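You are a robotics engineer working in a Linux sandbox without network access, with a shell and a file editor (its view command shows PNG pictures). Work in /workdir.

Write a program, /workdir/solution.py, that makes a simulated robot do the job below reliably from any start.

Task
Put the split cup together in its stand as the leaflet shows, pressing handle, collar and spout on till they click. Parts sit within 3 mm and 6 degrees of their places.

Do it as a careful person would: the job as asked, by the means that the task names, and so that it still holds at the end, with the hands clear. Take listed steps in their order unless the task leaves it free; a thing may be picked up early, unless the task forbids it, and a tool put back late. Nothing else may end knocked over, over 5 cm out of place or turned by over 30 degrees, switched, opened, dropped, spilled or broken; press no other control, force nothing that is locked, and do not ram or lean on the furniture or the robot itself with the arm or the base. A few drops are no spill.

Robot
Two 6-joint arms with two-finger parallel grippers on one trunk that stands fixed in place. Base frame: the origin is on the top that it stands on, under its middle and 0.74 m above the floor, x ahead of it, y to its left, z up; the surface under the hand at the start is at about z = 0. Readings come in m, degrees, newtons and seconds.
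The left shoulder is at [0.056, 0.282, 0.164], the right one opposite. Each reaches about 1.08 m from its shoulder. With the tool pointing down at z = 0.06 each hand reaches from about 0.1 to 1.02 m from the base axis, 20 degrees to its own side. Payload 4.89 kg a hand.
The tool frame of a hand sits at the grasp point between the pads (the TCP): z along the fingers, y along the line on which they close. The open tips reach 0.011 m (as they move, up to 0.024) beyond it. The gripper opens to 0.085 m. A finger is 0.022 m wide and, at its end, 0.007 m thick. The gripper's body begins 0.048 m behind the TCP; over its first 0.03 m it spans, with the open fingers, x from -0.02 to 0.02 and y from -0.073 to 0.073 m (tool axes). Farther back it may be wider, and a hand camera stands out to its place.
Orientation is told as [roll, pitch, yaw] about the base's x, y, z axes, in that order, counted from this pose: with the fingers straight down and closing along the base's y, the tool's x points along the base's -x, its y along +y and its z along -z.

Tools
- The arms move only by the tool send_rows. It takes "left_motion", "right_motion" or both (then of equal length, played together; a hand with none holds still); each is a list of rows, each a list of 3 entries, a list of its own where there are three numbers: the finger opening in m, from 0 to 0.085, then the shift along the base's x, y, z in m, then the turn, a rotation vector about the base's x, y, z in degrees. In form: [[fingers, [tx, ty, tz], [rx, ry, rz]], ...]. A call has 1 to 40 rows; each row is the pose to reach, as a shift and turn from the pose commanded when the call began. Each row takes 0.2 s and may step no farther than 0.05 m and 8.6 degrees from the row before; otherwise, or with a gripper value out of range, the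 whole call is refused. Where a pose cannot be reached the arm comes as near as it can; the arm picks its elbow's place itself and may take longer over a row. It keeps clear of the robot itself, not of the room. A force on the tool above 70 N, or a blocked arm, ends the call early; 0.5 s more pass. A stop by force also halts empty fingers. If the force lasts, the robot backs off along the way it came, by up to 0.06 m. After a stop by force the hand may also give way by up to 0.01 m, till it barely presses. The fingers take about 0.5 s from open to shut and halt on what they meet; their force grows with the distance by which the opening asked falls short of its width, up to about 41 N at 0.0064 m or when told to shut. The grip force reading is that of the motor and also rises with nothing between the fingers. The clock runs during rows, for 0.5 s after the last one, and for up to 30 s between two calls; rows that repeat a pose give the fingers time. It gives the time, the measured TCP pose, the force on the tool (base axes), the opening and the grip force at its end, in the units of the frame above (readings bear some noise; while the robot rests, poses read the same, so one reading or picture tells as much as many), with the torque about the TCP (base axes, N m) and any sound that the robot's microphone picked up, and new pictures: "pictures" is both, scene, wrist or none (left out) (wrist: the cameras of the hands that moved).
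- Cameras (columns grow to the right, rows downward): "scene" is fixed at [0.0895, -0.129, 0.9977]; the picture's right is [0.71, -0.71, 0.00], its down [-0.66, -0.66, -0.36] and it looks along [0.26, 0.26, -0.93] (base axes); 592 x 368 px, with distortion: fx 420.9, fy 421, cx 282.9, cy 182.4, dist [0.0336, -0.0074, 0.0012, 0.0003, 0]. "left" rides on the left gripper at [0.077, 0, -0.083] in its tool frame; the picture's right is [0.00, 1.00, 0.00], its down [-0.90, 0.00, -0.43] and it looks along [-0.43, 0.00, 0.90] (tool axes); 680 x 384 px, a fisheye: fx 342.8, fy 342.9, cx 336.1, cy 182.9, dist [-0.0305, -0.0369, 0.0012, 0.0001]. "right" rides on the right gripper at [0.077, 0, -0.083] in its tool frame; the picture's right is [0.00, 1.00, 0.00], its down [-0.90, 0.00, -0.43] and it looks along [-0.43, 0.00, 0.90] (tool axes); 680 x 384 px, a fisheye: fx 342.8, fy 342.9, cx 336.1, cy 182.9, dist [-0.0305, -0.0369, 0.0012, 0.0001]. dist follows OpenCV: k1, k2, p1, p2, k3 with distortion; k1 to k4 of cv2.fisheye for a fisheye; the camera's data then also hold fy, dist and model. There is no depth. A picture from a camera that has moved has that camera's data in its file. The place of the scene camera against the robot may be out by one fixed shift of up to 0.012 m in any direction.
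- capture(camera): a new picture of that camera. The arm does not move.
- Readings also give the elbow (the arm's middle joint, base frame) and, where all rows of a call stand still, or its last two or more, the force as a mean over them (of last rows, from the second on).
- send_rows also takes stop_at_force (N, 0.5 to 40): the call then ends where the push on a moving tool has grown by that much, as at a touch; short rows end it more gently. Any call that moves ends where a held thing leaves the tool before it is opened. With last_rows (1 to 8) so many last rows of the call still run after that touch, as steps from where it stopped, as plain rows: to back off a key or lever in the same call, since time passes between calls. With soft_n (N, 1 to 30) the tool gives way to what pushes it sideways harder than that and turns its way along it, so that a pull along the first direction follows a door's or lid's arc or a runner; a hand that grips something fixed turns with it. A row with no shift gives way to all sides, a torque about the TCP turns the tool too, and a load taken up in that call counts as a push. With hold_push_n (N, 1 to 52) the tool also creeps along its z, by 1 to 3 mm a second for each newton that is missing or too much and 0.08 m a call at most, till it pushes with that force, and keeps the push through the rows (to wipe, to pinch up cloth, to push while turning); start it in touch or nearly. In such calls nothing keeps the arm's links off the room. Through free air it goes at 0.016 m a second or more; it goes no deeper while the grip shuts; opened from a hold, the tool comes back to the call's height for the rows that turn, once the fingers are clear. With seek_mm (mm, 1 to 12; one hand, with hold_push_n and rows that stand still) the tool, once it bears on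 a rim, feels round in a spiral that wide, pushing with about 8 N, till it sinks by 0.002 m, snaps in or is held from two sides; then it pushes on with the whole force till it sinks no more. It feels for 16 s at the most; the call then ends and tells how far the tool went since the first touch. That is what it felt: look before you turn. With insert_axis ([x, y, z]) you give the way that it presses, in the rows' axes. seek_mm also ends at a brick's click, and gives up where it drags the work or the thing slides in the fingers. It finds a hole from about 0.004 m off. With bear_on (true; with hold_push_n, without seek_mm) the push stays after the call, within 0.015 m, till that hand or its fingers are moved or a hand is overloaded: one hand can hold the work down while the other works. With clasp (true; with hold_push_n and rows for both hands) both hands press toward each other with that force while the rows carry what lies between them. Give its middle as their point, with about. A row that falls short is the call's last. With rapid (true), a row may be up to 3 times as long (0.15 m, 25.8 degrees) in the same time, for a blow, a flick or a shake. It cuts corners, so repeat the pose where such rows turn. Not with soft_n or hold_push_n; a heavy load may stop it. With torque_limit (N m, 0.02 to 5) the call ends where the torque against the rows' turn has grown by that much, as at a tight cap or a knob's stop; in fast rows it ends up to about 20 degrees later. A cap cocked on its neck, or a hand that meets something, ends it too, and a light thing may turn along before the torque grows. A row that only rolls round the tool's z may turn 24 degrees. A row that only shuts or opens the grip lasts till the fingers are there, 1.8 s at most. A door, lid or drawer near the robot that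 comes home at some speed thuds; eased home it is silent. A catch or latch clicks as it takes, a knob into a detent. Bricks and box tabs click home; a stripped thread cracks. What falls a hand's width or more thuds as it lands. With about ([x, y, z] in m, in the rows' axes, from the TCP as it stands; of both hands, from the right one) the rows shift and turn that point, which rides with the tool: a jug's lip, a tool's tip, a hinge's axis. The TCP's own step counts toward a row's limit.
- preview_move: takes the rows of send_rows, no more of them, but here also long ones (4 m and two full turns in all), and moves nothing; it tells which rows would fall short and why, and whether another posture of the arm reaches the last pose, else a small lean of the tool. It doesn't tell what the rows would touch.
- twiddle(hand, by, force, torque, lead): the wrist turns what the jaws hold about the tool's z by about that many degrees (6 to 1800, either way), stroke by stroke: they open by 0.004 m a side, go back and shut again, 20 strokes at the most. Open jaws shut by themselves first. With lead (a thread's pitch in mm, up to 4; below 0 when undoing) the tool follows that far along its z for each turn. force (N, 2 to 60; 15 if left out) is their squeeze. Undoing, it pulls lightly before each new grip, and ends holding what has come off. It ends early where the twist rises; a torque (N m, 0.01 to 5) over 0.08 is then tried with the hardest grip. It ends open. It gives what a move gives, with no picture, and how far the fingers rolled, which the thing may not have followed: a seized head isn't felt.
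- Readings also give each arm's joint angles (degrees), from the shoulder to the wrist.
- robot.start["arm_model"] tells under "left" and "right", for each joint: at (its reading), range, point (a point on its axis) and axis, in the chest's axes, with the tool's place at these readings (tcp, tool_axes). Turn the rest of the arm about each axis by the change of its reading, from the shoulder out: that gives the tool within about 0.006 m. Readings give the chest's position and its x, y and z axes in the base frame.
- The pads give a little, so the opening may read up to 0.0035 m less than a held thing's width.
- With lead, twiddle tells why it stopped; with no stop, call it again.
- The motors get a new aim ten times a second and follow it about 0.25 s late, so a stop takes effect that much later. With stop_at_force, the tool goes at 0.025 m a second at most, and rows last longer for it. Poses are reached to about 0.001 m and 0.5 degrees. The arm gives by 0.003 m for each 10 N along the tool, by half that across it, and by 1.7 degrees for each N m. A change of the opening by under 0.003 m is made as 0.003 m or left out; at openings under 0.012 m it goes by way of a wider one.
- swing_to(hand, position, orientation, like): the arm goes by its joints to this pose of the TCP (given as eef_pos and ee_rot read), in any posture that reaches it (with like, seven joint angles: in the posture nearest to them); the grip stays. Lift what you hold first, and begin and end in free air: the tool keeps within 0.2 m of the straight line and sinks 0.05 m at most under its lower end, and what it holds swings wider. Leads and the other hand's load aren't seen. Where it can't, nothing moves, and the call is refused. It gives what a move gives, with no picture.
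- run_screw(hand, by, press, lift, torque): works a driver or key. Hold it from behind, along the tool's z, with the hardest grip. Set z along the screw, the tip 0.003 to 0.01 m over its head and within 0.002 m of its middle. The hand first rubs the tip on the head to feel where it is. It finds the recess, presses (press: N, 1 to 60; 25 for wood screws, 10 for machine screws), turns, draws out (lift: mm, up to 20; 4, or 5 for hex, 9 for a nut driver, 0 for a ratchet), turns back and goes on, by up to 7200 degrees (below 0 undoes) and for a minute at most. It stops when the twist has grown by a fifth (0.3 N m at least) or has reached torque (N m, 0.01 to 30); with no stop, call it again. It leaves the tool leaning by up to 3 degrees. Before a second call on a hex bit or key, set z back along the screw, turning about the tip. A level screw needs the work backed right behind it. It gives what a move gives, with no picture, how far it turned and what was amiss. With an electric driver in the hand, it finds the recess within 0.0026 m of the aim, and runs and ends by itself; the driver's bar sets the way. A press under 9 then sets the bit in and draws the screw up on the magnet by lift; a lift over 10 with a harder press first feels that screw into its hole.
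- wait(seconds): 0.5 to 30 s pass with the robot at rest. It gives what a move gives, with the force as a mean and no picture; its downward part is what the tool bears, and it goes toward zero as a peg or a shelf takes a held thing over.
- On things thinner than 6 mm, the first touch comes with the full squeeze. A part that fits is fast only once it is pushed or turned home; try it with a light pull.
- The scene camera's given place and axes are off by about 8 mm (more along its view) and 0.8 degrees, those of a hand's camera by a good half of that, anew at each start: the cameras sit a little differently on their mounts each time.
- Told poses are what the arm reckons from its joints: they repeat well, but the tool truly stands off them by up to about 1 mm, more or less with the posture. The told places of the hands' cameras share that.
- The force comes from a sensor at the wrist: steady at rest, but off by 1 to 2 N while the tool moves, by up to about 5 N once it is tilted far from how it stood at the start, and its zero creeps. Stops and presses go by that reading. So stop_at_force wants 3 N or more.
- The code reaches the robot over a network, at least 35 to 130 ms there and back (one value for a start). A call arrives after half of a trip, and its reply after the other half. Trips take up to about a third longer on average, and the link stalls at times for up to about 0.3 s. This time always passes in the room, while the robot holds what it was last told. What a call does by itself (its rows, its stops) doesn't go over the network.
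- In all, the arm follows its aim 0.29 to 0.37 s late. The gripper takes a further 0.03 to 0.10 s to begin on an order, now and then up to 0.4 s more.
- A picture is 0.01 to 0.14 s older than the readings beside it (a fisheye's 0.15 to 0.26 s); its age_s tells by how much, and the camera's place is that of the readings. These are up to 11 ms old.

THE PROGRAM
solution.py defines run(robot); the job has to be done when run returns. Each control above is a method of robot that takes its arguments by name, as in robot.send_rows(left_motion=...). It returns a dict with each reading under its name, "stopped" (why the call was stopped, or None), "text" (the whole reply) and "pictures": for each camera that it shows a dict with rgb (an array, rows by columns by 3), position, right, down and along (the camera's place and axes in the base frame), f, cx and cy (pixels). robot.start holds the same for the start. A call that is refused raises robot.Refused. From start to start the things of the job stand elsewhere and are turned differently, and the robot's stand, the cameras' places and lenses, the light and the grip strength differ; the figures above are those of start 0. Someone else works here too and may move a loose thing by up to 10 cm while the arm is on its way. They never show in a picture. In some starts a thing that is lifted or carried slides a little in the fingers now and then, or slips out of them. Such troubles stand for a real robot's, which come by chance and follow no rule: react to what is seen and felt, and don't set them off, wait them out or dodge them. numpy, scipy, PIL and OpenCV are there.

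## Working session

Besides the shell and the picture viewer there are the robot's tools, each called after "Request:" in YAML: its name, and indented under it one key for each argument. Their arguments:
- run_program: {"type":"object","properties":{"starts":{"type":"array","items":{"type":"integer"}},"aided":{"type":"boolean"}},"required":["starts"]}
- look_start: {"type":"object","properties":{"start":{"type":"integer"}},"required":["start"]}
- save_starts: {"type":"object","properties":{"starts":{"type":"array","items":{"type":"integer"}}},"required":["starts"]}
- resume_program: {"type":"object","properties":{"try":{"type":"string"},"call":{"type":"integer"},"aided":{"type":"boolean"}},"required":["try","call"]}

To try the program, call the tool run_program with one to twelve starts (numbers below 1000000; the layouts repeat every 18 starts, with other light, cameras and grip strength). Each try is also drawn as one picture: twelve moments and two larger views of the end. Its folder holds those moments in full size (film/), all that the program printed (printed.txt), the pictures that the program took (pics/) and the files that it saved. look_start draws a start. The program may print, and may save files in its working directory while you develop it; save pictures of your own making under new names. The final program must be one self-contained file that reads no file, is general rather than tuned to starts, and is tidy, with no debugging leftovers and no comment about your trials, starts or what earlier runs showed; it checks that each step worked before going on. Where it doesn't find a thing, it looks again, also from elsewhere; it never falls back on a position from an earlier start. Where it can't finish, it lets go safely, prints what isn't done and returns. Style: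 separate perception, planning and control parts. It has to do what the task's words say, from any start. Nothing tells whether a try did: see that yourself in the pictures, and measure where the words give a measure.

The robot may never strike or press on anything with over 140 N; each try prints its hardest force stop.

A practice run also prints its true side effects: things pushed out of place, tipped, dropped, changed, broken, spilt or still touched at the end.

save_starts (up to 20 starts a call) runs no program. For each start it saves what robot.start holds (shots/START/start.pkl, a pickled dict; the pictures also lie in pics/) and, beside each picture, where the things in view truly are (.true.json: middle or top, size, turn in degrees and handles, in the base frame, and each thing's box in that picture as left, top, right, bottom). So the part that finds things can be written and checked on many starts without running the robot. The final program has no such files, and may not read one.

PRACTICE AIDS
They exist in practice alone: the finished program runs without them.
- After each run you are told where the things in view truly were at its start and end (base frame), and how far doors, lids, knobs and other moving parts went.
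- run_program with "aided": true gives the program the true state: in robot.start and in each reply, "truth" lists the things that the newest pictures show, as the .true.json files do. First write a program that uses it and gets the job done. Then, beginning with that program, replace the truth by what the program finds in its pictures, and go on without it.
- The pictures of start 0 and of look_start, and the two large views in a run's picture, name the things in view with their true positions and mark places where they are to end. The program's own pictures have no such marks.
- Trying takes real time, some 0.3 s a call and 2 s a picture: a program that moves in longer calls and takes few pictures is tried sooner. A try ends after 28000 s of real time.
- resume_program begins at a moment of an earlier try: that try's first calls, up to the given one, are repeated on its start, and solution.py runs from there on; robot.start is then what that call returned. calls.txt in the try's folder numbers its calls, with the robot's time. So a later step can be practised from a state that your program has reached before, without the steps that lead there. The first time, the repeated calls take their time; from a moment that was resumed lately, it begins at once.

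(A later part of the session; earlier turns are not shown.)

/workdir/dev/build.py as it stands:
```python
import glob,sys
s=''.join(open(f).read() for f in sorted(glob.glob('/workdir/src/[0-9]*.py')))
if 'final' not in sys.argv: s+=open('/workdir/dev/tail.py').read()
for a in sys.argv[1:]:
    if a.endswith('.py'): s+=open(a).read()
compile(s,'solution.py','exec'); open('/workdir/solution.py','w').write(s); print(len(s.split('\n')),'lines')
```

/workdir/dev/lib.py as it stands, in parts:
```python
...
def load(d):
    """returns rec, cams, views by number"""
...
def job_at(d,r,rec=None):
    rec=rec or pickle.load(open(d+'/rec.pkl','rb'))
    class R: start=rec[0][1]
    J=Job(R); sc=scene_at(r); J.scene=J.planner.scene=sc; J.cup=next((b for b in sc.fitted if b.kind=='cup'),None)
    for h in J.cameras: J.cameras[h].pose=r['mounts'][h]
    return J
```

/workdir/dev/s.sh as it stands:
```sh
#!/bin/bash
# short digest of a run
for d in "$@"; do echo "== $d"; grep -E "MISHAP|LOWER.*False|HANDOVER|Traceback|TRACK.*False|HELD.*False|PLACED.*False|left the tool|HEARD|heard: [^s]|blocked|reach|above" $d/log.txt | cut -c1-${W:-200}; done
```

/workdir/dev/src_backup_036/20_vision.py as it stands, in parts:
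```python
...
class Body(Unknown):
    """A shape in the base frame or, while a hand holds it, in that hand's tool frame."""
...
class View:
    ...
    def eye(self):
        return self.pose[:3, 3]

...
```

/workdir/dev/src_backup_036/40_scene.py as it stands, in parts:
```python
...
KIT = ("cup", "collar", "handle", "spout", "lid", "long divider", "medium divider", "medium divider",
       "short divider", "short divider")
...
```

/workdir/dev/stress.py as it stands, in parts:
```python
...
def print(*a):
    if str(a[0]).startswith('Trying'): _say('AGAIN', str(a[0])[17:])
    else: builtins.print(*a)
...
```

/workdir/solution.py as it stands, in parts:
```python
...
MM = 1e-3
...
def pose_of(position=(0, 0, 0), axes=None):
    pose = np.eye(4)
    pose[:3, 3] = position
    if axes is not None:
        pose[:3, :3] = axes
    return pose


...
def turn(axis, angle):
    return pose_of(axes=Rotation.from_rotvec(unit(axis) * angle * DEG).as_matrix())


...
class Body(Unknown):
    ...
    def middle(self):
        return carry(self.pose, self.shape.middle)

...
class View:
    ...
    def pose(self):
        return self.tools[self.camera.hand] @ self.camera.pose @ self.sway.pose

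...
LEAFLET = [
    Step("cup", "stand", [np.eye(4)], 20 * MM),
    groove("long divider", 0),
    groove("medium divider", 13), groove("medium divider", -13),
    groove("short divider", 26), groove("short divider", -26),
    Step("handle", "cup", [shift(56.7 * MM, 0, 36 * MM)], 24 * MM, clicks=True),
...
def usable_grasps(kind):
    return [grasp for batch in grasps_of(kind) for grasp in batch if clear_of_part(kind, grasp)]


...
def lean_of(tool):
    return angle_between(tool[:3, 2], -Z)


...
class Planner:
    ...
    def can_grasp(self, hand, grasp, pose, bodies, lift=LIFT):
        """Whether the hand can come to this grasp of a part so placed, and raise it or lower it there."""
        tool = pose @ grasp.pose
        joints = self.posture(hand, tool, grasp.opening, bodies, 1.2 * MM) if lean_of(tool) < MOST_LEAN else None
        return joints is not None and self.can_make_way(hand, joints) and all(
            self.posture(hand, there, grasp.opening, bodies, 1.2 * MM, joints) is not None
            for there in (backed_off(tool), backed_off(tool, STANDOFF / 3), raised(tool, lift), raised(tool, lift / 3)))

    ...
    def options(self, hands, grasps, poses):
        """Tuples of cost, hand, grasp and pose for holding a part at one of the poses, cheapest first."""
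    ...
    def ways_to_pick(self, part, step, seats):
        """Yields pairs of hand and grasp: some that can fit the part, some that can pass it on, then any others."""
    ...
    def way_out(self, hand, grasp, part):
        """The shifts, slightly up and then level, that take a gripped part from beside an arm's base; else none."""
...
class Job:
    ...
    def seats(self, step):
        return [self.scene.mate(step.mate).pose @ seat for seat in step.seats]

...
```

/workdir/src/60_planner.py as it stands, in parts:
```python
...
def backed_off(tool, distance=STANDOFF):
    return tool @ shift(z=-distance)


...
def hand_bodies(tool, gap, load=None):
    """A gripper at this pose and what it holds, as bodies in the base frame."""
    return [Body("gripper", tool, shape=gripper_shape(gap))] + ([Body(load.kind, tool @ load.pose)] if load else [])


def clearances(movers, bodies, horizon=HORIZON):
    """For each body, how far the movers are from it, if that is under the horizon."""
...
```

```bash
cd /workdir && cat > dev/m.py <<'EOF'
exec(open('/workdir/dev/lib.py').read())
rng=np.random.default_rng(1)
for d in ('runs/035_start141','runs/035_start159','runs/035_start139'):
    rec=pickle.load(open(d+'/rec.pkl','rb'))
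    r=[r for k,r in rec if k=='plan' and r['args'][0][1][0]=='handle'][0]
    J=job_at(d,r,rec); P=J.planner; part=[b for b in J.scene.loose if b.kind=='handle'][0]; p0=part.pose.copy(); m=part.middle.copy(); C=Counter(); step=LEAFLET[6]
    for k in range(16):
        part.pose=pose_of(m+rng.uniform(-1,1,3)*[4*MM,4*MM,1*MM])@turn(Z,rng.uniform(-3,3))@pose_of(-m)@p0
        w=next(P.ways_to_pick(part,step,J.seats(step)),None)
        C[w and (w[0],round(w[1].width*1e3,1),round(lean_of(part.pose@w[1].pose)/15)*15,bool(P.way_out(*w,part)))]+=1
    print(d,dict(C))
EOF
echo NEW; python3 dev/m.py; echo OLD; SRC=/workdir/dev/src_backup_036 python3 dev/m.py
python3 dev/build.py; cat >> solution.py <<'EOF'

_wtp = Planner.ways_to_pick
def _forced(self, part, step, seats):
    if part.kind == 'handle' and not getattr(self, 'done', 0):
        self.done = 1
        y = self.scene.stand.pose[1, 3]; x = part.middle[0]
        want = 55.7 if x < 0.2 else 33.7 if x > 0.29 else 63
        bodies = self.scene.bodies(part)
        for _, h, g, _ in self.options(['left'], [g for g in usable_grasps('handle') if abs(g.width * 1e3 - want) < .1], [part.pose]):
            if self.can_grasp(h, g, part.pose, bodies):
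                print('forced', want); yield h, g
        print('no forced grasp')
    yield from _wtp(self, part, step, seats)
Planner.ways_to_pick = _forced
LEAFLET[:] = [LEAFLET[0], LEAFLET[6]]
EOF
```

```text
NEW
runs/035_start141 {('left', 14.5, 45, True): 13, ('left', 55.7, 30, False): 3}
runs/035_start159 {('left', 14.5, 45, True): 14, ('left', 55.7, 30, False): 1, None: 1}
runs/035_start139 {('left', 14.5, 45, True): 16}
OLD
runs/035_start141 {('left', 14.5, 45, True): 8, None: 7, ('right', 10.0, 30, True): 1}
runs/035_start159 {('left', 14.5, 45, True): 7, None: 9}
runs/035_start139 {('left', 14.5, 45, True): 16}
2342 lines
```

Request:
run_program:
  starts: [177,147,146,175]
  aided: true

```text
start 177: the program ran to its end; ended at 257 s after 101 calls; force stops 0; side effects: none; picture: runs/040_start177/film.png
truly, at the start (base frame, m): split cup middle [0.208, 0.261, 0.049], turned 10.0 degrees; long divider middle [0.234, -0.14, 0.047], turned -90.0 degrees; medium divider middle [0.324, -0.14, 0.047], turned -90.0 degrees; medium divider middle [0.414, -0.14, 0.047], turned -90.0 degrees; short divider middle [0.279, -0.27, 0.047], turned -90.0 degrees; short divider middle [0.369, -0.27, 0.047], turned -90.0 degrees; dust lid middle [0.433, 0.06, 0.026], turned -90.0 degrees; cup handle middle [0.167, 0.376, 0.018], turned -4.0 degrees; cup collar middle [0.413, 0.271, 0.017], turned -154.0 degrees; cup spout middle [0.398, 0.37, 0.076], turned -90.0 degrees; split cup leaflet middle [0.598, 0.06, 0.133], turned -90.0 degrees; split cup board middle [0.323, 0.06, 0.033], turned -90.0 degrees; cup stand middle [0.293, 0.06, 0.026], turned -90.0 degrees
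truly, at the end (base frame, m): split cup middle [0.293, 0.059, 0.063], turned -91.0 degrees; long divider middle [0.235, -0.14, 0.047], turned -90.0 degrees; medium divider middle [0.325, -0.14, 0.047], turned -90.0 degrees; medium divider middle [0.415, -0.14, 0.047], turned -90.0 degrees; short divider middle [0.28, -0.27, 0.047], turned -90.0 degrees; short divider middle [0.37, -0.27, 0.047], turned -90.0 degrees; dust lid middle [0.433, 0.06, 0.026], turned -90.0 degrees; cup handle middle [0.293, -0.017, 0.065], turned -90.0 degrees; cup collar middle [0.413, 0.271, 0.017], turned -154.0 degrees; cup spout middle [0.398, 0.37, 0.076], turned -90.0 degrees; split cup leaflet middle [0.598, 0.06, 0.133], turned -90.0 degrees; cup stand middle [0.293, 0.06, 0.026], turned -90.0 degrees; split cup board middle [0.323, 0.06, 0.033], turned -90.0 degrees
no forced grasp
The cup is put together.

start 147: the program ran to its end; ended at 881 s after 335 calls; force stops 0; side effects: none; picture: runs/040_start147/film.png
truly, at the start (base frame, m): split cup middle [0.183, 0.215, 0.046], turned 29.0 degrees; long divider middle [0.284, -0.19, 0.047], turned -90.0 degrees; medium divider middle [0.374, -0.19, 0.047], turned -90.0 degrees; medium divider middle [0.464, -0.19, 0.047], turned -90.0 degrees; short divider middle [0.329, -0.32, 0.047], turned -90.0 degrees; short divider middle [0.419, -0.32, 0.047], turned -90.0 degrees; dust lid middle [0.483, 0.01, 0.026], turned -90.0 degrees; cup handle middle [0.306, 0.395, 0.018], turned 77.0 degrees; cup collar middle [0.427, 0.214, 0.017], turned 50.0 degrees; cup spout middle [0.448, 0.32, 0.076], turned -90.0 degrees; split cup leaflet middle [0.652, 0.042, 0.133], turned -90.0 degrees; split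 cup board middle [0.373, 0.01, 0.033], turned -90.0 degrees; cup stand middle [0.343, 0.01, 0.026], turned -90.0 degrees
truly, at the end (base frame, m): split cup middle [0.342, 0.041, 0.063], turned -91.0 degrees; long divider middle [0.285, -0.19, 0.047], turned -90.0 degrees; medium divider middle [0.372, -0.191, 0.047], turned -90.0 degrees; medium divider middle [0.465, -0.19, 0.047], turned -90.0 degrees; short divider middle [0.33, -0.32, 0.047], turned -90.0 degrees; short divider middle [0.42, -0.32, 0.047], turned -90.0 degrees; dust lid middle [0.483, 0.01, 0.026], turned -90.0 degrees; cup handle middle [0.27, 0.179, 0.026], turned -89.0 degrees; cup collar middle [0.427, 0.214, 0.017], turned 50.0 degrees; cup spout middle [0.448, 0.32, 0.076], turned -90.0 degrees; cup stand middle [0.342, 0.04, 0.026], turned -91.0 degrees; split cup leaflet middle [0.652, 0.042, 0.133], turned -90.0 degrees; split cup board middle [0.373, 0.01, 0.033], turned -90.0 degrees
forced 33.7
Trying again, as the right arm did not get through (the arm fell short).
Trying again, as the cup is not seen in its place.
Trying again, as the cup is not seen in its place.
Trying again, as the cup is not seen in its place.
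Trying again, as the cup is not seen in its place.
Trying again, as the cup is not seen in its place.
Trying again, as the cup is not seen in its place.
Trying again, as the cup is not seen in its place.
Trying again, as the cup is not seen in its place.
Trying again, as the cup is not seen in its place.
Trying again, as the cup is not seen in its place.
Trying again, as the cup is not seen in its place.
Trying again, as the cup is not seen in its place.
Trying again, as the cup is not seen in its place.
Trying again, as the cup is not seen in its place.
Stopped, as the handle could not be fitted.
Not fitted: handle

start 146: the program ran to its end; ended at 274 s after 116 calls; force stops 0; side effects: none; picture: runs/040_start146/film.png
truly, at the start (base frame, m): split cup middle [0.177, 0.181, 0.046], turned -38.0 degrees; long divider middle [0.285, -0.19, 0.047], turned -90.0 degrees; medium divider middle [0.375, -0.19, 0.047], turned -90.0 degrees; medium divider middle [0.465, -0.19, 0.047], turned -90.0 degrees; short divider middle [0.33, -0.32, 0.047], turned -90.0 degrees; short divider middle [0.42, -0.32, 0.047], turned -90.0 degrees; dust lid middle [0.483, 0.01, 0.026], turned -90.0 degrees; cup handle middle [0.234, 0.351, 0.018], turned 23.0 degrees; cup collar middle [0.406, 0.157, 0.017], turned -86.0 degrees; cup spout middle [0.448, 0.32, 0.076], turned -90.0 degrees; split cup leaflet middle [0.651, -0.002, 0.133], turned -90.0 degrees; split cup board middle [0.373, 0.01, 0.033], turned -90.0 degrees; cup stand middle [0.343, 0.01, 0.026], turned -90.0 degrees
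truly, at the end (base frame, m): split cup middle [0.343, 0.01, 0.063], turned -90.0 degrees; long divider middle [0.285, -0.19, 0.047], turned -90.0 degrees; medium divider middle [0.375, -0.19, 0.047], turned -90.0 degrees; medium divider middle [0.465, -0.19, 0.047], turned -90.0 degrees; short divider middle [0.33, -0.32, 0.047], turned -90.0 degrees; short divider middle [0.42, -0.32, 0.047], turned -90.0 degrees; dust lid middle [0.483, 0.01, 0.026], turned -90.0 degrees; cup handle middle [0.342, -0.066, 0.065], turned -93.0 degrees; cup collar middle [0.406, 0.157, 0.017], turned -86.0 degrees; cup spout middle [0.448, 0.32, 0.076], turned -90.0 degrees; cup stand middle [0.343, 0.01, 0.026], turned -90.0 degrees; split cup board middle [0.373, 0.01, 0.033], turned -90.0 degrees; split cup leaflet middle [0.651, -0.002, 0.133], turned -90.0 degrees
no forced grasp
The cup is put together.

start 175: the program ran to its end; ended at 269 s after 111 calls; force stops 0; side effects: none; picture: runs/040_start175/film.png
truly, at the start (base frame, m): split cup middle [0.134, 0.21, 0.046], turned 101.0 degrees; long divider middle [0.234, -0.14, 0.047], turned -90.0 degrees; medium divider middle [0.324, -0.14, 0.047], turned -90.0 degrees; medium divider middle [0.414, -0.14, 0.047], turned -90.0 degrees; short divider middle [0.279, -0.27, 0.047], turned -90.0 degrees; short divider middle [0.369, -0.27, 0.047], turned -90.0 degrees; dust lid middle [0.433, 0.06, 0.026], turned -90.0 degrees; cup handle middle [0.188, 0.429, 0.018], turned -26.0 degrees; cup collar middle [0.328, 0.226, 0.017], turned 132.0 degrees; cup spout middle [0.398, 0.37, 0.076], turned -90.0 degrees; split cup leaflet middle [0.598, 0.06, 0.133], turned -90.0 degrees; split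 cup board middle [0.323, 0.06, 0.033], turned -90.0 degrees; cup stand middle [0.293, 0.06, 0.026], turned -90.0 degrees
truly, at the end (base frame, m): split cup middle [0.293, 0.06, 0.063], turned -90.0 degrees; long divider middle [0.234, -0.14, 0.047], turned -90.0 degrees; medium divider middle [0.324, -0.14, 0.047], turned -90.0 degrees; medium divider middle [0.414, -0.14, 0.047], turned -90.0 degrees; short divider middle [0.279, -0.27, 0.047], turned -90.0 degrees; short divider middle [0.369, -0.27, 0.047], turned -90.0 degrees; dust lid middle [0.433, 0.06, 0.026], turned -90.0 degrees; cup handle middle [0.292, -0.016, 0.065], turned -92.0 degrees; cup collar middle [0.328, 0.226, 0.017], turned 132.0 degrees; cup spout middle [0.398, 0.37, 0.076], turned -90.0 degrees; split cup leaflet middle [0.598, 0.06, 0.133], turned -90.0 degrees; cup stand middle [0.293, 0.06, 0.026], turned -90.0 degrees; split cup board middle [0.323, 0.06, 0.033], turned -90.0 degrees
forced 55.7
The cup is put together.
```

```bash
cd /workdir && cp dev/solution_036.py solution.py && echo restored; W=170 dev/s.sh runs/040_*
```

```text
restored
== runs/040_start146
HANDOVER
== runs/040_start147
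HANDOVER
MISHAP the right arm did not get through (the arm fell short)
MISHAP the right arm did not get through (the arm fell short)
  #104 t=275.7 r n=3 g=85 d=[0. 0. 0.] r=0  -> [350.8 -35.4 248.1] F [-0.3, -0.3, -1.0] gap 85.3/0.1 heard: thud, thud
HANDOVER
MISHAP the cup is not seen in its place
MISHAP the cup is not seen in its place
MISHAP the cup is not seen in its place
MISHAP the cup is not seen in its place
MISHAP the cup is not seen in its place
MISHAP the cup is not seen in its place
MISHAP the cup is not seen in its place
MISHAP the cup is not seen in its place
MISHAP the cup is not seen in its place
MISHAP the cup is not seen in its place
MISHAP the cup is not seen in its place
MISHAP the cup is not seen in its place
MISHAP the cup is not seen in its place
MISHAP the cup is not seen in its place
== runs/040_start175
MISHAP there is no clear way for the right arm
MISHAP there is no clear way for the right arm
MISHAP there is no clear way for the right arm
MISHAP there is no clear way for the right arm
HANDOVER
  #103 t=253.0 r n=15 g=0 d=[0. 0. 0.] r=0 {'hold_push_n': 20} -> [292.2   0.4 116.9] F [-2.0, -3.5, 19.4] gap 0.0/26.9 head pan, tilt: [7.2, 65.4] | heard: snap HEARD: s
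== runs/040_start177
MISHAP there is no clear way for the right arm
MISHAP there is no clear way for the right arm
MISHAP there is no clear way for the right arm
MISHAP there is no clear way for the right arm
```

```bash
cd /workdir && sed -n '/^PLAN handle/,$p' runs/040_start147/log.txt | head -62 | cut -c1-330
```

```text
PLAN handle 1.6s ('left', 'grasp', '[0.0 19.4 17.1] rpy [ -90.    0. -180.]', 'w', 33.7, 'lean 1')
TRACK v15 True handle [295.0 376.9 17.8] rpy [90.1  0.7 77.1] sup 0.91 ev 260 vs truth [-0.5  0.5 -0.4] tilt 90
  #59 t=156.1 l n=7 g=46 d=[ -2.   -1.  -23.7] r=1  -> [311.7 374.2  64.8] F [0.3, -0.4, 0.7] gap 45.9/0.0 
  #60 t=158.8 l n=10 g=46 d=[ -0.1  -0.5 -27.9] r=0 {'stop_at_force': 8} -> [311.7 373.2  37.1] F [0.0, 0.2, 0.4] gap 45.9/0.1 
  #61 t=160.3 l n=3 g=0 d=[0. 0. 0.] r=0  -> [311.7 373.2  37.2] F [0.2, 0.0, 0.7] gap 34.1/47.1 
  #62 t=163.8 l n=14 g=0 d=[ 0.  0. 45.] r=0 {'stop_at_force': 35} -> [311.3 372.7  82.1] F [-0.1, 0.0, -0.1] gap 34.1/46.9 
HANDOVER
  #63 t=169.2 l n=21 g=0 d=[  40.2 -371.5  172.4] r=95  -> [351.3   2.  254.4] F [-1.8, 0.5, -1.7] gap 34.1/46.6 
  #64 t=175.1 r n=22 g=26 d=[-46.4  -6.1 118. ] r=67  -> [388.2 -42.  283.8] F [-0.1, 0.1, -0.4] gap 26.0/0.1 
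PLAN handle 0.8s ('right', 'grasp', '[44.5 0.0 9.4] rpy [180.   0.   0.]', 'w', 17.2, 'lean 48')
HELD v[16, 17] True handle [-0.6 16.9 20.7] rpy [-90.6   0.9 179.6] sup 0.74 ev 128 vs truth [ 1.4 -0.7 -0.8] tilt 48 at [360.3 -0.6 229.4] rpy [ 44.2 -18.8   0.7] mate None 1.5s
TRACK v18 True handle [359.6 -0.5 229.1] rpy [ 44.4 -19.1   0.1] sup 0.96 ev 80 vs truth [ 0.6 -0.8 -1. ] tilt 48
  #70 t=181.4 r n=7 g=26 d=[  4.7  15.2 -14.9] r=1  -> [392.6 -27.  269.2] F [-0.1, -0.7, -0.2] gap 26.0/0.1 
  #71 t=184.1 r n=10 g=26 d=[  6.6  19.7 -19. ] r=0 {'stop_at_force': 8} -> [399.6  -6.8 249.6] F [0.0, -0.4, -0.6] gap 26.0/0.1 
  #72 t=185.7 r n=3 g=0 d=[0. 0. 0.] r=0  -> [399.5  -6.8 249.7] F [-0.4, 1.0, 0.7] gap 17.7/46.3 
  #73 t=187.2 l n=3 g=46 d=[0. 0. 0.] r=0  -> [351.7   1.7 255.1] F [-2.5, 0.2, -1.7] gap 45.6/0.0 
  #74 t=189.9 l n=10 g=46 d=[-11.2  35.3  33.6] r=0  -> [340.8  37.4 288.4] F [-2.2, -0.1, -1.4] gap 45.6/0.0 
  #75 t=194.3 l n=17 g=46 d=[ 79.5 248.1 -18.3] r=48  -> [419.6 284.9 270. ] F [-0.3, 0.0, 0.3] gap 45.6/0.0 
SEAT [343.2 -47.1 59.4] rpy [ -0.1  -0.  -90.1] lean 0
  #76 t=199.8 r n=23 g=0 d=[ -56.3  -84.7 -142. ] r=106  -> [343.  -91.6 107.9] F [0.0, -0.2, 0.4] gap 17.7/46.3 
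WATCH 0.1s 22 [array([  20.65,    2.56,  113.57,  110.95,   62.04, -100.61])]
  #77 t=205.2 l n=22 g=46 d=[ -22.9 -250.5  -74.7] r=119  -> [397.6  34.7 195.4] F [-1.9, -0.2, 1.2] gap 45.6/0.1 
  #78 t=206.5 l n=3 g=46 d=[-2.3 -5.2 -1.5] r=3  -> [395.2  29.4 193.5] F [-2.1, -0.5, 0.5] gap 45.6/0.2 
  #79 t=208.2 l n=3 g=85 d=[0. 0. 0.] r=0  -> [395.2  29.4 193.5] F [-2.0, -0.6, 0.4] gap 85.3/0.0 
HELD v[19, 20] True handle [-43.5 0.2 8.8] rpy [179.8  -1.   -0.1] sup 0.82 ev 81 vs truth [-0.2 -1.7 -0.1] tilt 0 at [342.7 -48.2 99.0] rpy [ -0.2   0.9 -89.8] mate [343.6 9.7 23.5] rpy [ -0.1   0.  -89.9] 0.87 2.9s
  #83 t=214.3 r n=6 g=0 d=[ 0.7  1.3 -8.9] r=1  -> [344.2 -90.5  99.1] F [-0.3, -0.4, 0.3] gap 17.7/46.8 
HELD v[21, 22] True handle [-43.8 -0.1 8.7] rpy [-179.8   -0.4    0.3] sup 0.78 ev 70 vs truth [ 1.1 -0.3  0. ] tilt 1 at [344.2 -46.9 89.7] rpy [  0.4  -0.6 -90.2] mate [343.6 9.7 23.5] rpy [ -0.1   0.  -89.9] 0.88 0.5s
  #87 t=217.8 r n=5 g=0 d=[-0.  -0.3 -3.6] r=1  -> [344.2 -90.7  94.8] F [0.0, -0.4, 0.2] gap 17.7/47.4 
  #88 t=220.2 r n=11 g=0 d=[  0.   0. -10.] r=0 {'stop_at_force': 6} -> [344.1 -90.7  89.5] F [0.2, 0.0, -0.4] gap 17.7/46.8 stopped in row 9 (right hand): TOUCH
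  #89 t=238.9 r n=3 g=0 d=[0. 0. 0.] r=0 {'hold_push_n': 8, 'seek_mm': 3, 'insert_axis': [0, 0, -1]} -> [343.8 -92.8  66.2] F [0.9, -1.0, 7.2] gap 17.7/46.3 the right tool went since the first touch: [-0.001, -0.0024, -0.0029]
LOWER handle True height -0.9
  #90 t=240.8 r n=3 g=26 d=[0. 0. 0.] r=0  -> [343.8 -92.9  66.4] F [0.3, 0.0, -0.7] gap 26.4/0.0 
  #91 t=243.6 r n=10 g=26 d=[ 0.3 -1.2 50. ] r=0  -> [342.6 -94.1 113.6] F [0.3, -0.3, -0.5] gap 26.4/0.1 
  #92 t=248.8 l n=22 g=85 d=[ 26.1 250.8  74.6] r=120  -> [420.8 280.3 268.1] F [-0.2, -0.6, 0.3] gap 85.3/0.1 
  #93 t=250.2 l n=3 g=85 d=[-0.9  5.   1.8] r=3  -> [419.7 285.2 270.1] F [-0.4, -0.7, -0.1] gap 85.3/0.1 
  #94 t=252.3 r n=7 g=0 d=[ 1.2 43.6 34.1] r=1  -> [344.7 -53.  152.4] F [0.9, -12.1, 12.3] gap 18.0/47.0 
  #95 t=254.2 r n=6 g=0 d=[ -1.    2.5 -19.7] r=0  -> [344.3 -51.4 133.1] F [-0.5, -16.6, 13.2] gap 18.0/46.8 
  #96 t=255.6 r n=14 g=0 d=[ -0.2   0.3 -18.1] r=0 {'stop_at_force': 5} -> [344.7 -51.8 131.7] F [0.2, -0.4, -0.8] gap 18.0/46.8 stopped in row 4 (right hand): TOUCH
  #97 t=258.4 r n=10 g=0 d=[ 0.3  0.  50. ] r=0  -> [344.6 -52.2 181.6] F [-0.1, 0.0, -0.9] gap 18.0/46.4 
PRESS handle (20, 35, 50) False
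  #98 t=260.1 r n=5 g=0 d=[ -1.1   1.5 -34. ] r=0  -> [343.  -50.2 148.4] F [0.0, -0.1, 3.2] gap 18.0/47.0 
  #99 t=262.1 r n=6 g=0 d=[  0.3  -0.1 -15.2] r=0  -> [343.4 -53.8 145.6] F [-7.1, -18.4, 36.4] gap 18.0/46.6 
MISHAP the right arm did not get through (the arm fell short)
  #101 t=267.8 r n=19 g=0 d=[  76.7 -230.9  124.4] r=90  -> [ 420.4 -281.3  256.5] F [0.4, 0.4, -0.8] gap 18.0/46.6 
MISHAP the right arm did not get through (the arm fell short)
  #102 t=269.5 r n=5 g=0 d=[-0.3 -3.4 13.5] r=0  -> [ 420.1 -284.5  269.8] F [-0.2, -0.3, -0.8] gap 18.0/46.7 
  #103 t=273.7 r n=17 g=0 d=[-69.7 249.4 -22.3] r=84  -> [350.7 -35.6 248.2] F [-0.1, -0.3, -0.9] gap 18.0/46.9 
  #104 t=275.7 r n=3 g=85 d=[0. 0. 0.] r=0  -> [350.8 -35.4 248.1] F [-0.3, -0.3, -1.0] gap 85.3/0.1 heard: thud, thud
  #107 t=279.7 r n=10 g=85 d=[ -17.7 -112.1  -75.4] r=35  -> [ 333.1 -147.   172.3] F [0.4, -0.1, -0.1] gap 85.3/0.0 
  #110 t=284.5 r n=14 g=85 d=[-63.9  49.1   0.1] r=60  -> [269.4 -98.7 172.5] F [0.3, -0.3, -0.2] gap 85.3/0.0 
FIND v[23, 24, 25] 39.0s handle ['handle [319.6 -131.4 18.7] rpy [89.9  0.2 21.8] sup 0.70 ev 278 vs truth [ 0.9 -0.5  0.6] tilt 90']
  #113 t=320.6 r n=21 g=24 d=[ 90.8 -13.6 -85.5] r=92  -> [ 359.8 -112.2   86.6] F [0.4, 0.0, 0.2] gap 23.2/0.0 
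PLAN handle 1.1s ('right', 'grasp', '[44.5 18.5 -3.0] rpy [ 90. -90.   0.]', 'w', 14.5, 'lean 0')
TRACK v26 True handle [319.3 -131.8 18.2] rpy [90.1 -0.1 21.9] sup 0.70 ev 366 vs truth [ 0.7 -0.8  0.2] tilt 90
  #116 t=324.1 r n=7 g=24 d=[ -0.5  -0.4 -22.2] r=0  -> [ 358.9 -112.5   64.8] F [0.2, 0.0, 0.1] gap 23.2/0.1 
  #117 t=326.8 r n=10 g=24 d=[  0.2   0.1 -28. ] r=0 {'stop_at_force': 8} -> [ 358.8 -112.2   37. ] F [0.6, -0.3, 0.2] gap 23.2/0.0 
  #118 t=328.3 r n=3 g=0 d=[0. 0. 0.] r=0  -> [ 358.8 -112.2   37. ] F [0.3, -0.2, 0.3] gap 14.9/46.5 
  #119 t=331.9 r n=14 g=0 d=[ 0.  0. 45.] r=0 {'stop_at_force': 35} -> [ 359.7 -112.1   81.6] F [0.1, -0.4, -0.6] gap 14.9/47.1 
HANDOVER
  #120 t=337.5 r n=23 g=0 d=[-10.7  64.9  98.7] r=114  -> [348.7 -47.7 180.7] F [0.5, -0.5, -0.1] gap 14.9/47.2 
  #121 t=341.4 r n=16 g=0 d=[-34.1  32.3  44.5] r=84  -> [314.5 -14.9 225.2] F [0.3, -0.5, -0.8] gap 14.9/47.2 
  #122 t=346.5 l n=21 g=27 d=[ -34.9 -141.7   -1.8] r=114  -> [384.7 143.1 268.8] F [-0.7, 0.8, -1.3] gap 27.6/0.2 
```

View /workdir/runs/040_start147/film.png

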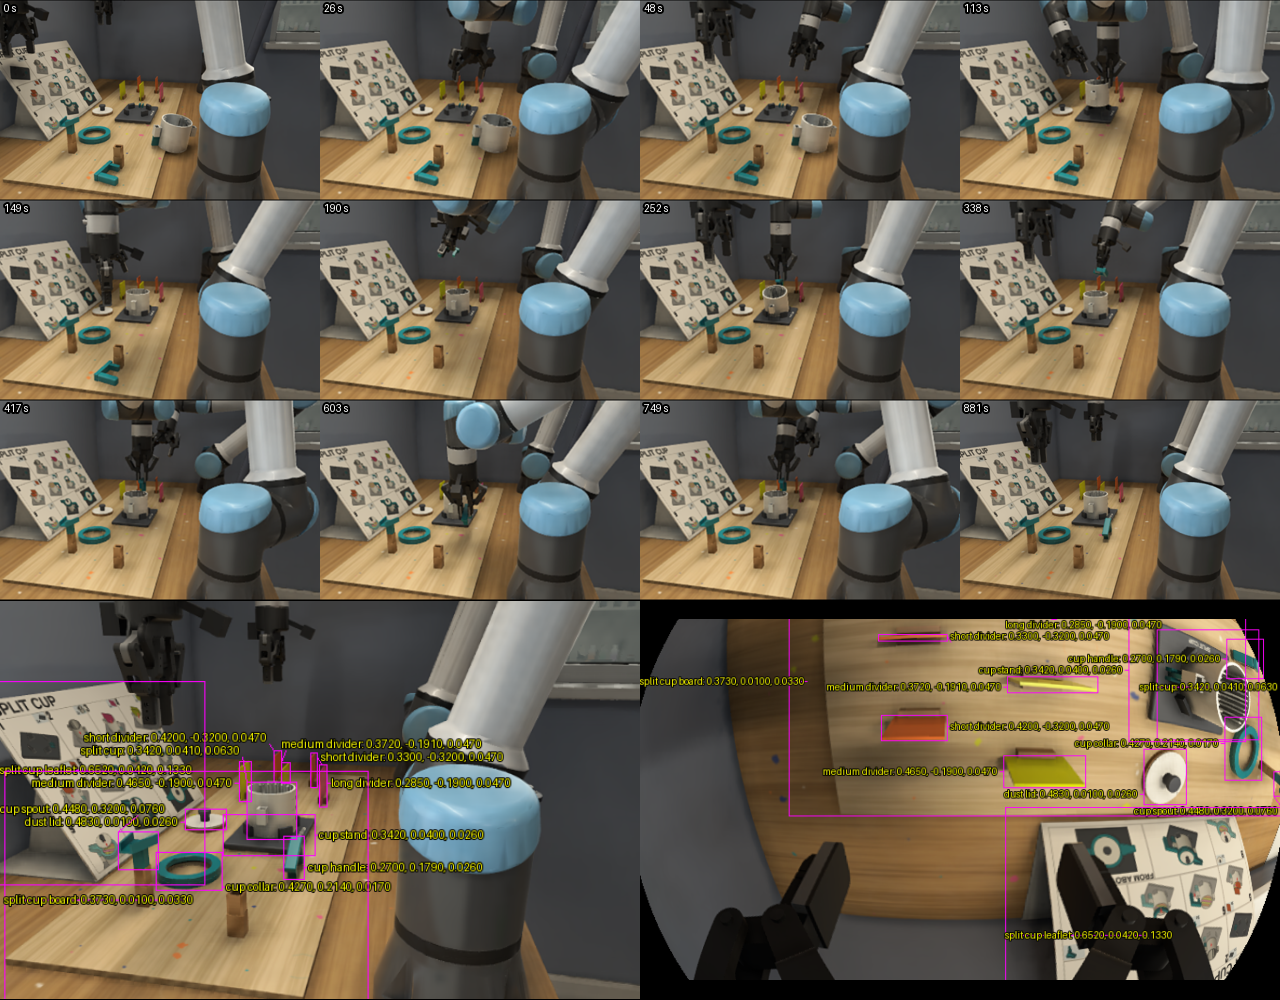

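```bash
cd /workdir && sed -n 50,130p src/40_scene.py; sed -n '/^def search/,$p' src/30_search.py; sed -n '/^class Body/,/^def /p' src/20_vision.py src/00_head.py | head -50; cat > dev/m.py <<'EOF'
exec(open('/workdir/dev/lib.py').read())
for kind in sorted(set(KIT)):
    c=np.array([clearances(hand_bodies(backed_off(g.pose),0),[Body(kind,np.eye(4))],.03)[0]/MM for g in usable_grasps(kind)])
    c2=np.array([clearances([Body(kind,np.eye(4))],hand_bodies(backed_off(g.pose),0),.03)[0]/MM for g in usable_grasps(kind)]); c=np.minimum(c,c2)
    print(kind,len(c),np.histogram(c,[-99,0,3,6,9,12,15,99])[0], Counter((round(g.width*1e3,1),int(v)) for g,v in zip(usable_grasps(kind),c) if v<12))
EOF
python3 dev/m.py
```

```text
        return self.held if self.held and self.held.hand == hand else None

    def mate(self, kind):
        return next(body for body in (self.stand, *self.fitted) if body.kind == kind)

    def inside(self, points):
        """Whether points lie over the part of the table where the kit can be."""
        if self.stand is None:
            return (points[..., 0] > 0.05) & (points[..., 0] < 0.65) & (np.abs(points[..., 1]) < 0.6)
        local = carry(inverse(self.stand.pose), points)
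        return (np.abs(local[..., 0] - 0.03) < 0.58) & (local[..., 1] > -0.4) & (local[..., 1] < 0.21)

    def anchor(self, stand):
        self.stand, self.last_seen = stand.expect(None), stand.middle
        self.fixtures[1:] = [stand, Body("board", stand.pose), Body("room", stand.pose)]

    def missing(self):
        known = Counter(body.kind for body in (*self.loose, *self.fitted, self.held) if body)
        return list((Counter(KIT) - known).elements())

    def find(self, kind, views, **options):
        """Adds a part of this kind to the loose ones, if the pictures show one that isn't known yet."""
        part = search(kind, views, self.in_sight(), self.inside, **options)
        if part is not None:
            corners = carry(part.pose, part.shape.corners)
            sunk = min(body.shape.clearance(carry(inverse(body.pose), corners), np.zeros(len(corners)), 0)
                       for body in self.fixtures)
            part.pose = moved(part.pose, -sunk * Z)
            part.views = [view for view in views if shows(view, part, self.in_sight())]
            self.loose.append(part)

    def forget(self, part, where):
        self.loose, self.fitted = ([body for body in group if body is not part] for group in (self.loose, self.fitted))
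        self.held, self.last_seen = None if part is self.held else self.held, where

    def track(self, part, view):
        """Brings a part at rest up to date from a new picture. Returns False if that shows it isn't there."""
        others = self.in_sight(part, self.held)
        if hidden(view, part, others):
            return True
        trial = Body(part.kind, part.pose).expect_resting(1.5, 2, 2.5, 1)
        fit([view], [trial], others, FINE)
        if trial.support < 0.4 or not shows(view, trial, others):
            return False
        earlier = [old for old in part.views[-3:] if shows(old, trial, others)]
        part.pose, part.views = trial.pose, earlier + [view]
        fit(part.views, [part.expect_resting(2, 3, 3, 1.5)], others, FINE, swaying(earlier, 1))
        return True

    def gauge_held(self, views, mate=None, afresh=False):
        """Measures the held part, and the part that takes it, against the stand. Returns whether it was seen.

        Afresh, it also tries the poses into which the part may have slid in the fingers.
        """
        held, spread, pads = self.held, (1.5, 4, 1.5, 3, 1, 3), shift(z=15 * MM)
        if "divider" in held.kind:
            held.pose, spread = squared(held), (0.6, 4, 0.3, 3, 0.6, 3)
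        if afresh:
            slid = [shift(z=drop * MM) @ pads @ turn(Y, angle) @ inverse(pads) @ held.pose
                    for drop in (0, 7) for angle in (0, -9, 9, -20, 20, -33, 33, -48, 48, -65, 65)]
            held.pose = best_start(held.kind, held.hand, slid, views, self.in_sight(held), spread, pads)
        bodies = [held.expect(spread, pads)] + ([self.stand] if mate else [])
        if mate not in (None, self.stand):
            bodies.append(mate.expect_resting(0.15, 1.2, 1, 0.3, mate.seat))
        fit(views, bodies, self.in_sight(*bodies), COARSE, swaying(views) if mate else [])
        seen = held.support > 0.4 and held.evidence > 15
        if seen and (held.kind == "cup" or afresh and held.kind in self.fallen):
            held.pose = likelier_pose(held, views, self.in_sight(held))
        return seen

    def gauge_placed(self, part, views):
        """A part that was let go over its seat, as the pictures show it there or on the way down, or None."""
        others, highest = self.in_sight(part), (part.pose - part.seat)[2, 3] + 3 * MM
        starts = [moved(part.seat, height * Z) for height in np.arange(0, highest, 7 * MM)]
        pose = best_start(part.kind, None, starts, views, others, (2, 2, 2, 1.5, 1.5, 4), pose_of(part.middle))
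        found = Body(part.kind, pose).expect_resting(2, 2, 1.5, 4)
        fit(views, [found, self.stand], self.in_sight(part, self.stand), FINE, swaying(views))
        coloured = agreement(views, found, others).get(part.shape.colour, 0) > 0.4
        return found if coloured and found.support > 0.25 and found.evidence > 15 else None
def search(kind, views, known, inside, mislaid=False, hints=()):
    """The part of this kind that the pictures bear out best, or None.

    A part is taken to be at rest, unless it is mislaid: then it may lie anyhow, or at one of the hinted poses.
    """
    found, sightings = [], 0
    for view in views:
        if sightings < 2 or mislaid:
            guesses = resting_guesses(view, kind, known, inside)
            bodies = list(borne_out(kind, guesses, [view], views, known, (6, 10, 10, 4), 6))
            found, sightings = found + bodies, sightings + bool(bodies)
    if mislaid:
        found += borne_out(kind, [(1, pose) for pose in hints], views, views, known, (3, 3, 2, 4), len(hints))
        plainest = sorted(views, key=lambda view: -unexplained(view, SHAPES[kind].colour, known, inside).sum())
        for pair in itertools.combinations(plainest, 2):
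            found += borne_out(kind, tumbled_guesses(pair, kind, known, inside), pair, views, known, (12, 12, 8, 8), 30)
            if any(body.support > 0.6 for body in found):
                break
    found = [body for body in found if inside(body.middle)]
    best = max(found, key=lambda body: merit(views, body, known), default=None)
    if best is not None and (mislaid or kind == "cup"):
        best.pose = likelier_pose(best, views, known)
    return best


def calibrate(views, stand, inside):
    """Fits the stand and the cameras' mounts to pictures from several sides."""
    cameras = list({id(view.camera): view.camera for view in views}.values())
    traces = []
    for view in views:
        alone = search("stand", [view], [], inside)
        if alone is not None and np.all(np.array(apart(alone.pose, stand.pose)) < (0.04, 10)):
            traces += [replace(edges, body=stand) for edges in fit([view], [alone], reaches=(2,))]
    stand.pose = pose_of([*stand.pose[:2, 3], BOARD_THICKNESS + STAND_HEIGHT]) @ turn(Z, heading(stand.pose[:3, 0]))
    stand.expect_resting(0.1, 5, 20, 0.5)
    for camera in cameras:
        camera.expect((0.4, 0.4, 0.4, 3, 3, 3))
    for tolerance in (40, 20, 10, 5, 3):
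        adjust(traces, [stand, *cameras], tolerance)
    used = [edges.view for edges in traces]
    fit(used, [stand], reaches=SETTLED, loose=cameras + [view.sway.expect(SWAY) for view in used])
class Body(Unknown):
    """A shape in the base frame or, while a hand holds it, in that hand's tool frame."""

    def __init__(self, kind, pose, hand=None, shape=None):
        super().__init__(pose)
        self.kind, self.hand, self.shape = kind, hand, shape or SHAPES[kind]
        self.support = self.evidence = self.fidelity = 0.0
        self.views, self.seat = [], None

    @property
    def middle(self):
        return carry(self.pose, self.shape.middle)

    def seen_in(self, view):
        return self.pose if self.hand is None else view.tools[self.hand] @ self.pose

    def expect_resting(self, tilt, yaw, across, height, prior=None):
        return self.expect((tilt, tilt, yaw, across, across, height), pose_of(self.middle), prior)


class Camera(Unknown):
    """A hand's camera: its pose in the tool frame, its lens and its colour cast."""

    def __init__(self, picture, hand, tool):
        u, _, vt = np.linalg.svd(np.column_stack([picture[k] for k in ("right", "down", "along")]))
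        super().__init__(inverse(tool) @ pose_of(picture["position"], u @ vt))
        self.hand, self.gain = hand, np.ones(3)
        self.focal = np.array([picture["f"], picture["fy"]])
        self.centre = np.array([picture["cx"], picture["cy"]])
        self.dist = np.asarray(picture["dist"], float)
        self.size = np.array(np.shape(picture["rgb"])[1::-1])

    def balance(self, rgb):
        """Sets the colour gains from a picture that mostly shows the wooden board."""
        logs = np.log(rgb[rgb.min(2) > 50] + 6.0)
        self.gain = WOOD / np.exp(np.median(logs - logs[:, 1:2], axis=0))

    def bend(self, theta):
        return theta * np.polyval(np.r_[self.dist[::-1], 1], theta ** 2)

    def pixels(self, points):
        off = np.maximum(np.hypot(points[..., 0], points[..., 1]), 1e-9)
        bent = self.bend(np.minimum(np.arctan2(off, points[..., 2]), 1.25))
        return self.centre + self.focal * points[..., :2] * (bent / off)[..., None]

    def rays(self, pixels):
        flat = (np.asarray(pixels, float) - self.centre) / self.focal
        bent = np.maximum(np.linalg.norm(flat, axis=-1), 1e-9)
        table = np.linspace(0, 1.25, 400)
        theta = np.interp(bent, self.bend(table), table)
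collar 264 [  0   0   0   0   0   0 264] Counter()
cup 114 [  2   0   0   2   0   2 108] Counter({(20.0, 6): 2, (20.0, -2): 2})
handle 856 [ 52  12  26  26  30  12 698] Counter({(18.0, 11): 10, (55.7, -3): 10, (18.0, -6): 9, (17.2, -3): 8, (17.2, -4): 8, (18.0, 6): 8, (63.0, 10): 8, (18.0, 7): 6, (63.0, 4): 6, (17.2, 8): 4, (17.2, 1): 4, (18.0, 9): 4, (18.0, 2): 4, (18.0, 5): 4, (18.0, -1): 4, (18.0, 10): 4, (55.7, 4): 4, (55.7, 6): 4, (63.0, 3): 4, (18.0, -7): 3, (17.2, 10): 2, (17.2, 4): 2, (17.2, 3): 2, (17.2, 6): 2, (17.2, 11): 2, (17.2, 0): 2, (18.0, -5): 2, (18.0, 3): 2, (18.0, -3): 2, (18.0, 8): 2, (18.0, 0): 2, (18.0, 4): 2, (18.0, 1): 2, (55.7, -4): 2, (63.0, 2): 2})
lid 384 [  0   0   0   0  24   0 360] Counter({(23.4, 9): 24})
long divider 696 [  0   0   0   0   0  32 664] Counter()
medium divider 696 [  0   0   0   0   0  32 664] Counter()
short divider 696 [  0   0   0   0   0  24 672] Counter()
spout 292 [  0   0   0  14  22  24 232] Counter({(14.0, 11): 10, (15.4, 11): 10, (14.0, 8): 6, (15.4, 8): 6, (15.4, 6): 2, (15.4, 9): 2})
```

```bash
cd /workdir && sed -n '/^def resting_guesses/,/^def [a-z_]*(/p;/^def borne_out/,/^def [a-z_]*(/p;/^def merit/,/^def [a-z_]*(/p' src/30_search.py; grep -n "stand.pose" src/*.py
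```

```text
def resting_guesses(view, kind, known, inside):
    """Scored rough poses of a part at rest, from how well its outline covers the picture's patches of its colour."""
    shape = SHAPES[kind]
    match = unexplained(view, shape.colour, known, inside)
    for ray, (rest, period) in itertools.product(seeds(view, match, shape), RESTS[kind]):
        attitudes, height = [turn(Z, yaw) @ rest for yaw in range(0, period, 15)], carry(rest, shape.middle)[2]
        window = Window(view, match, view.on_level(ray, height), shape, [])
        score, nearer = max(map(window.slide, attitudes[::2]), key=lambda slid: slid[0])
        if score > 0.2:
            slid = list(map(Window(view, match, view.on_level(nearer, height), shape, []).slide, attitudes))
            for k, (score, best) in enumerate(slid):
                if score >= max(0.3, slid[k - 1][0], slid[(k + 1) % len(slid)][0]):
                    yield score, centred(shape, attitudes[k], view.on_level(best, height))


def crossing(views, rays):
def merit(views, body, others):
    """How well a fitted body's edges and colours agree with the pictures."""
    return body.fidelity * body.evidence ** 0.25 * (1 + min(agreement(views, body, others).values(), default=0))


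def same_place(a, b, shape):
def borne_out(kind, guesses, first, views, known, spread, tries):
    """Fits the best guesses to the pictures that gave them and then to all. Yields the parts that stand up to it."""
    tried = []
    for _, pose in sorted(guesses, key=lambda guess: -guess[0]):
        if len(tried) < tries and not any(same_place(pose, other, SHAPES[kind]) for other in tried):
            tried.append(pose)
            body = Body(kind, pose).expect_resting(*spread)
            fit(first, [body], known, COARSE)
            if body.support > 0.35 and len(views) > len(first):
                fit(views, [body], known, FINE)
            if body.support > 0.45 and body.evidence > 30 and any(shows(view, body, known) for view in first):
                yield body


def look_alike(kind):
src/30_search.py:228:        if alone is not None and np.all(np.array(apart(alone.pose, stand.pose)) < (0.04, 10)):
src/30_search.py:230:    stand.pose = pose_of([*stand.pose[:2, 3], BOARD_THICKNESS + STAND_HEIGHT]) @ turn(Z, heading(stand.pose[:3, 0]))
src/40_scene.py:59:        local = carry(inverse(self.stand.pose), points)
src/40_scene.py:64:        self.fixtures[1:] = [stand, Body("board", stand.pose), Body("room", stand.pose)]
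src/60_planner.py:226:            place = carry(self.scene.stand.pose, (x, y, 0))
src/80_job.py:111:        grid = carry(scene.stand.pose, [(x, y, 0) for y in (0, -0.2, 0.12) for x in (-0.22, 0.22, 0, -0.4, 0.4)])
```

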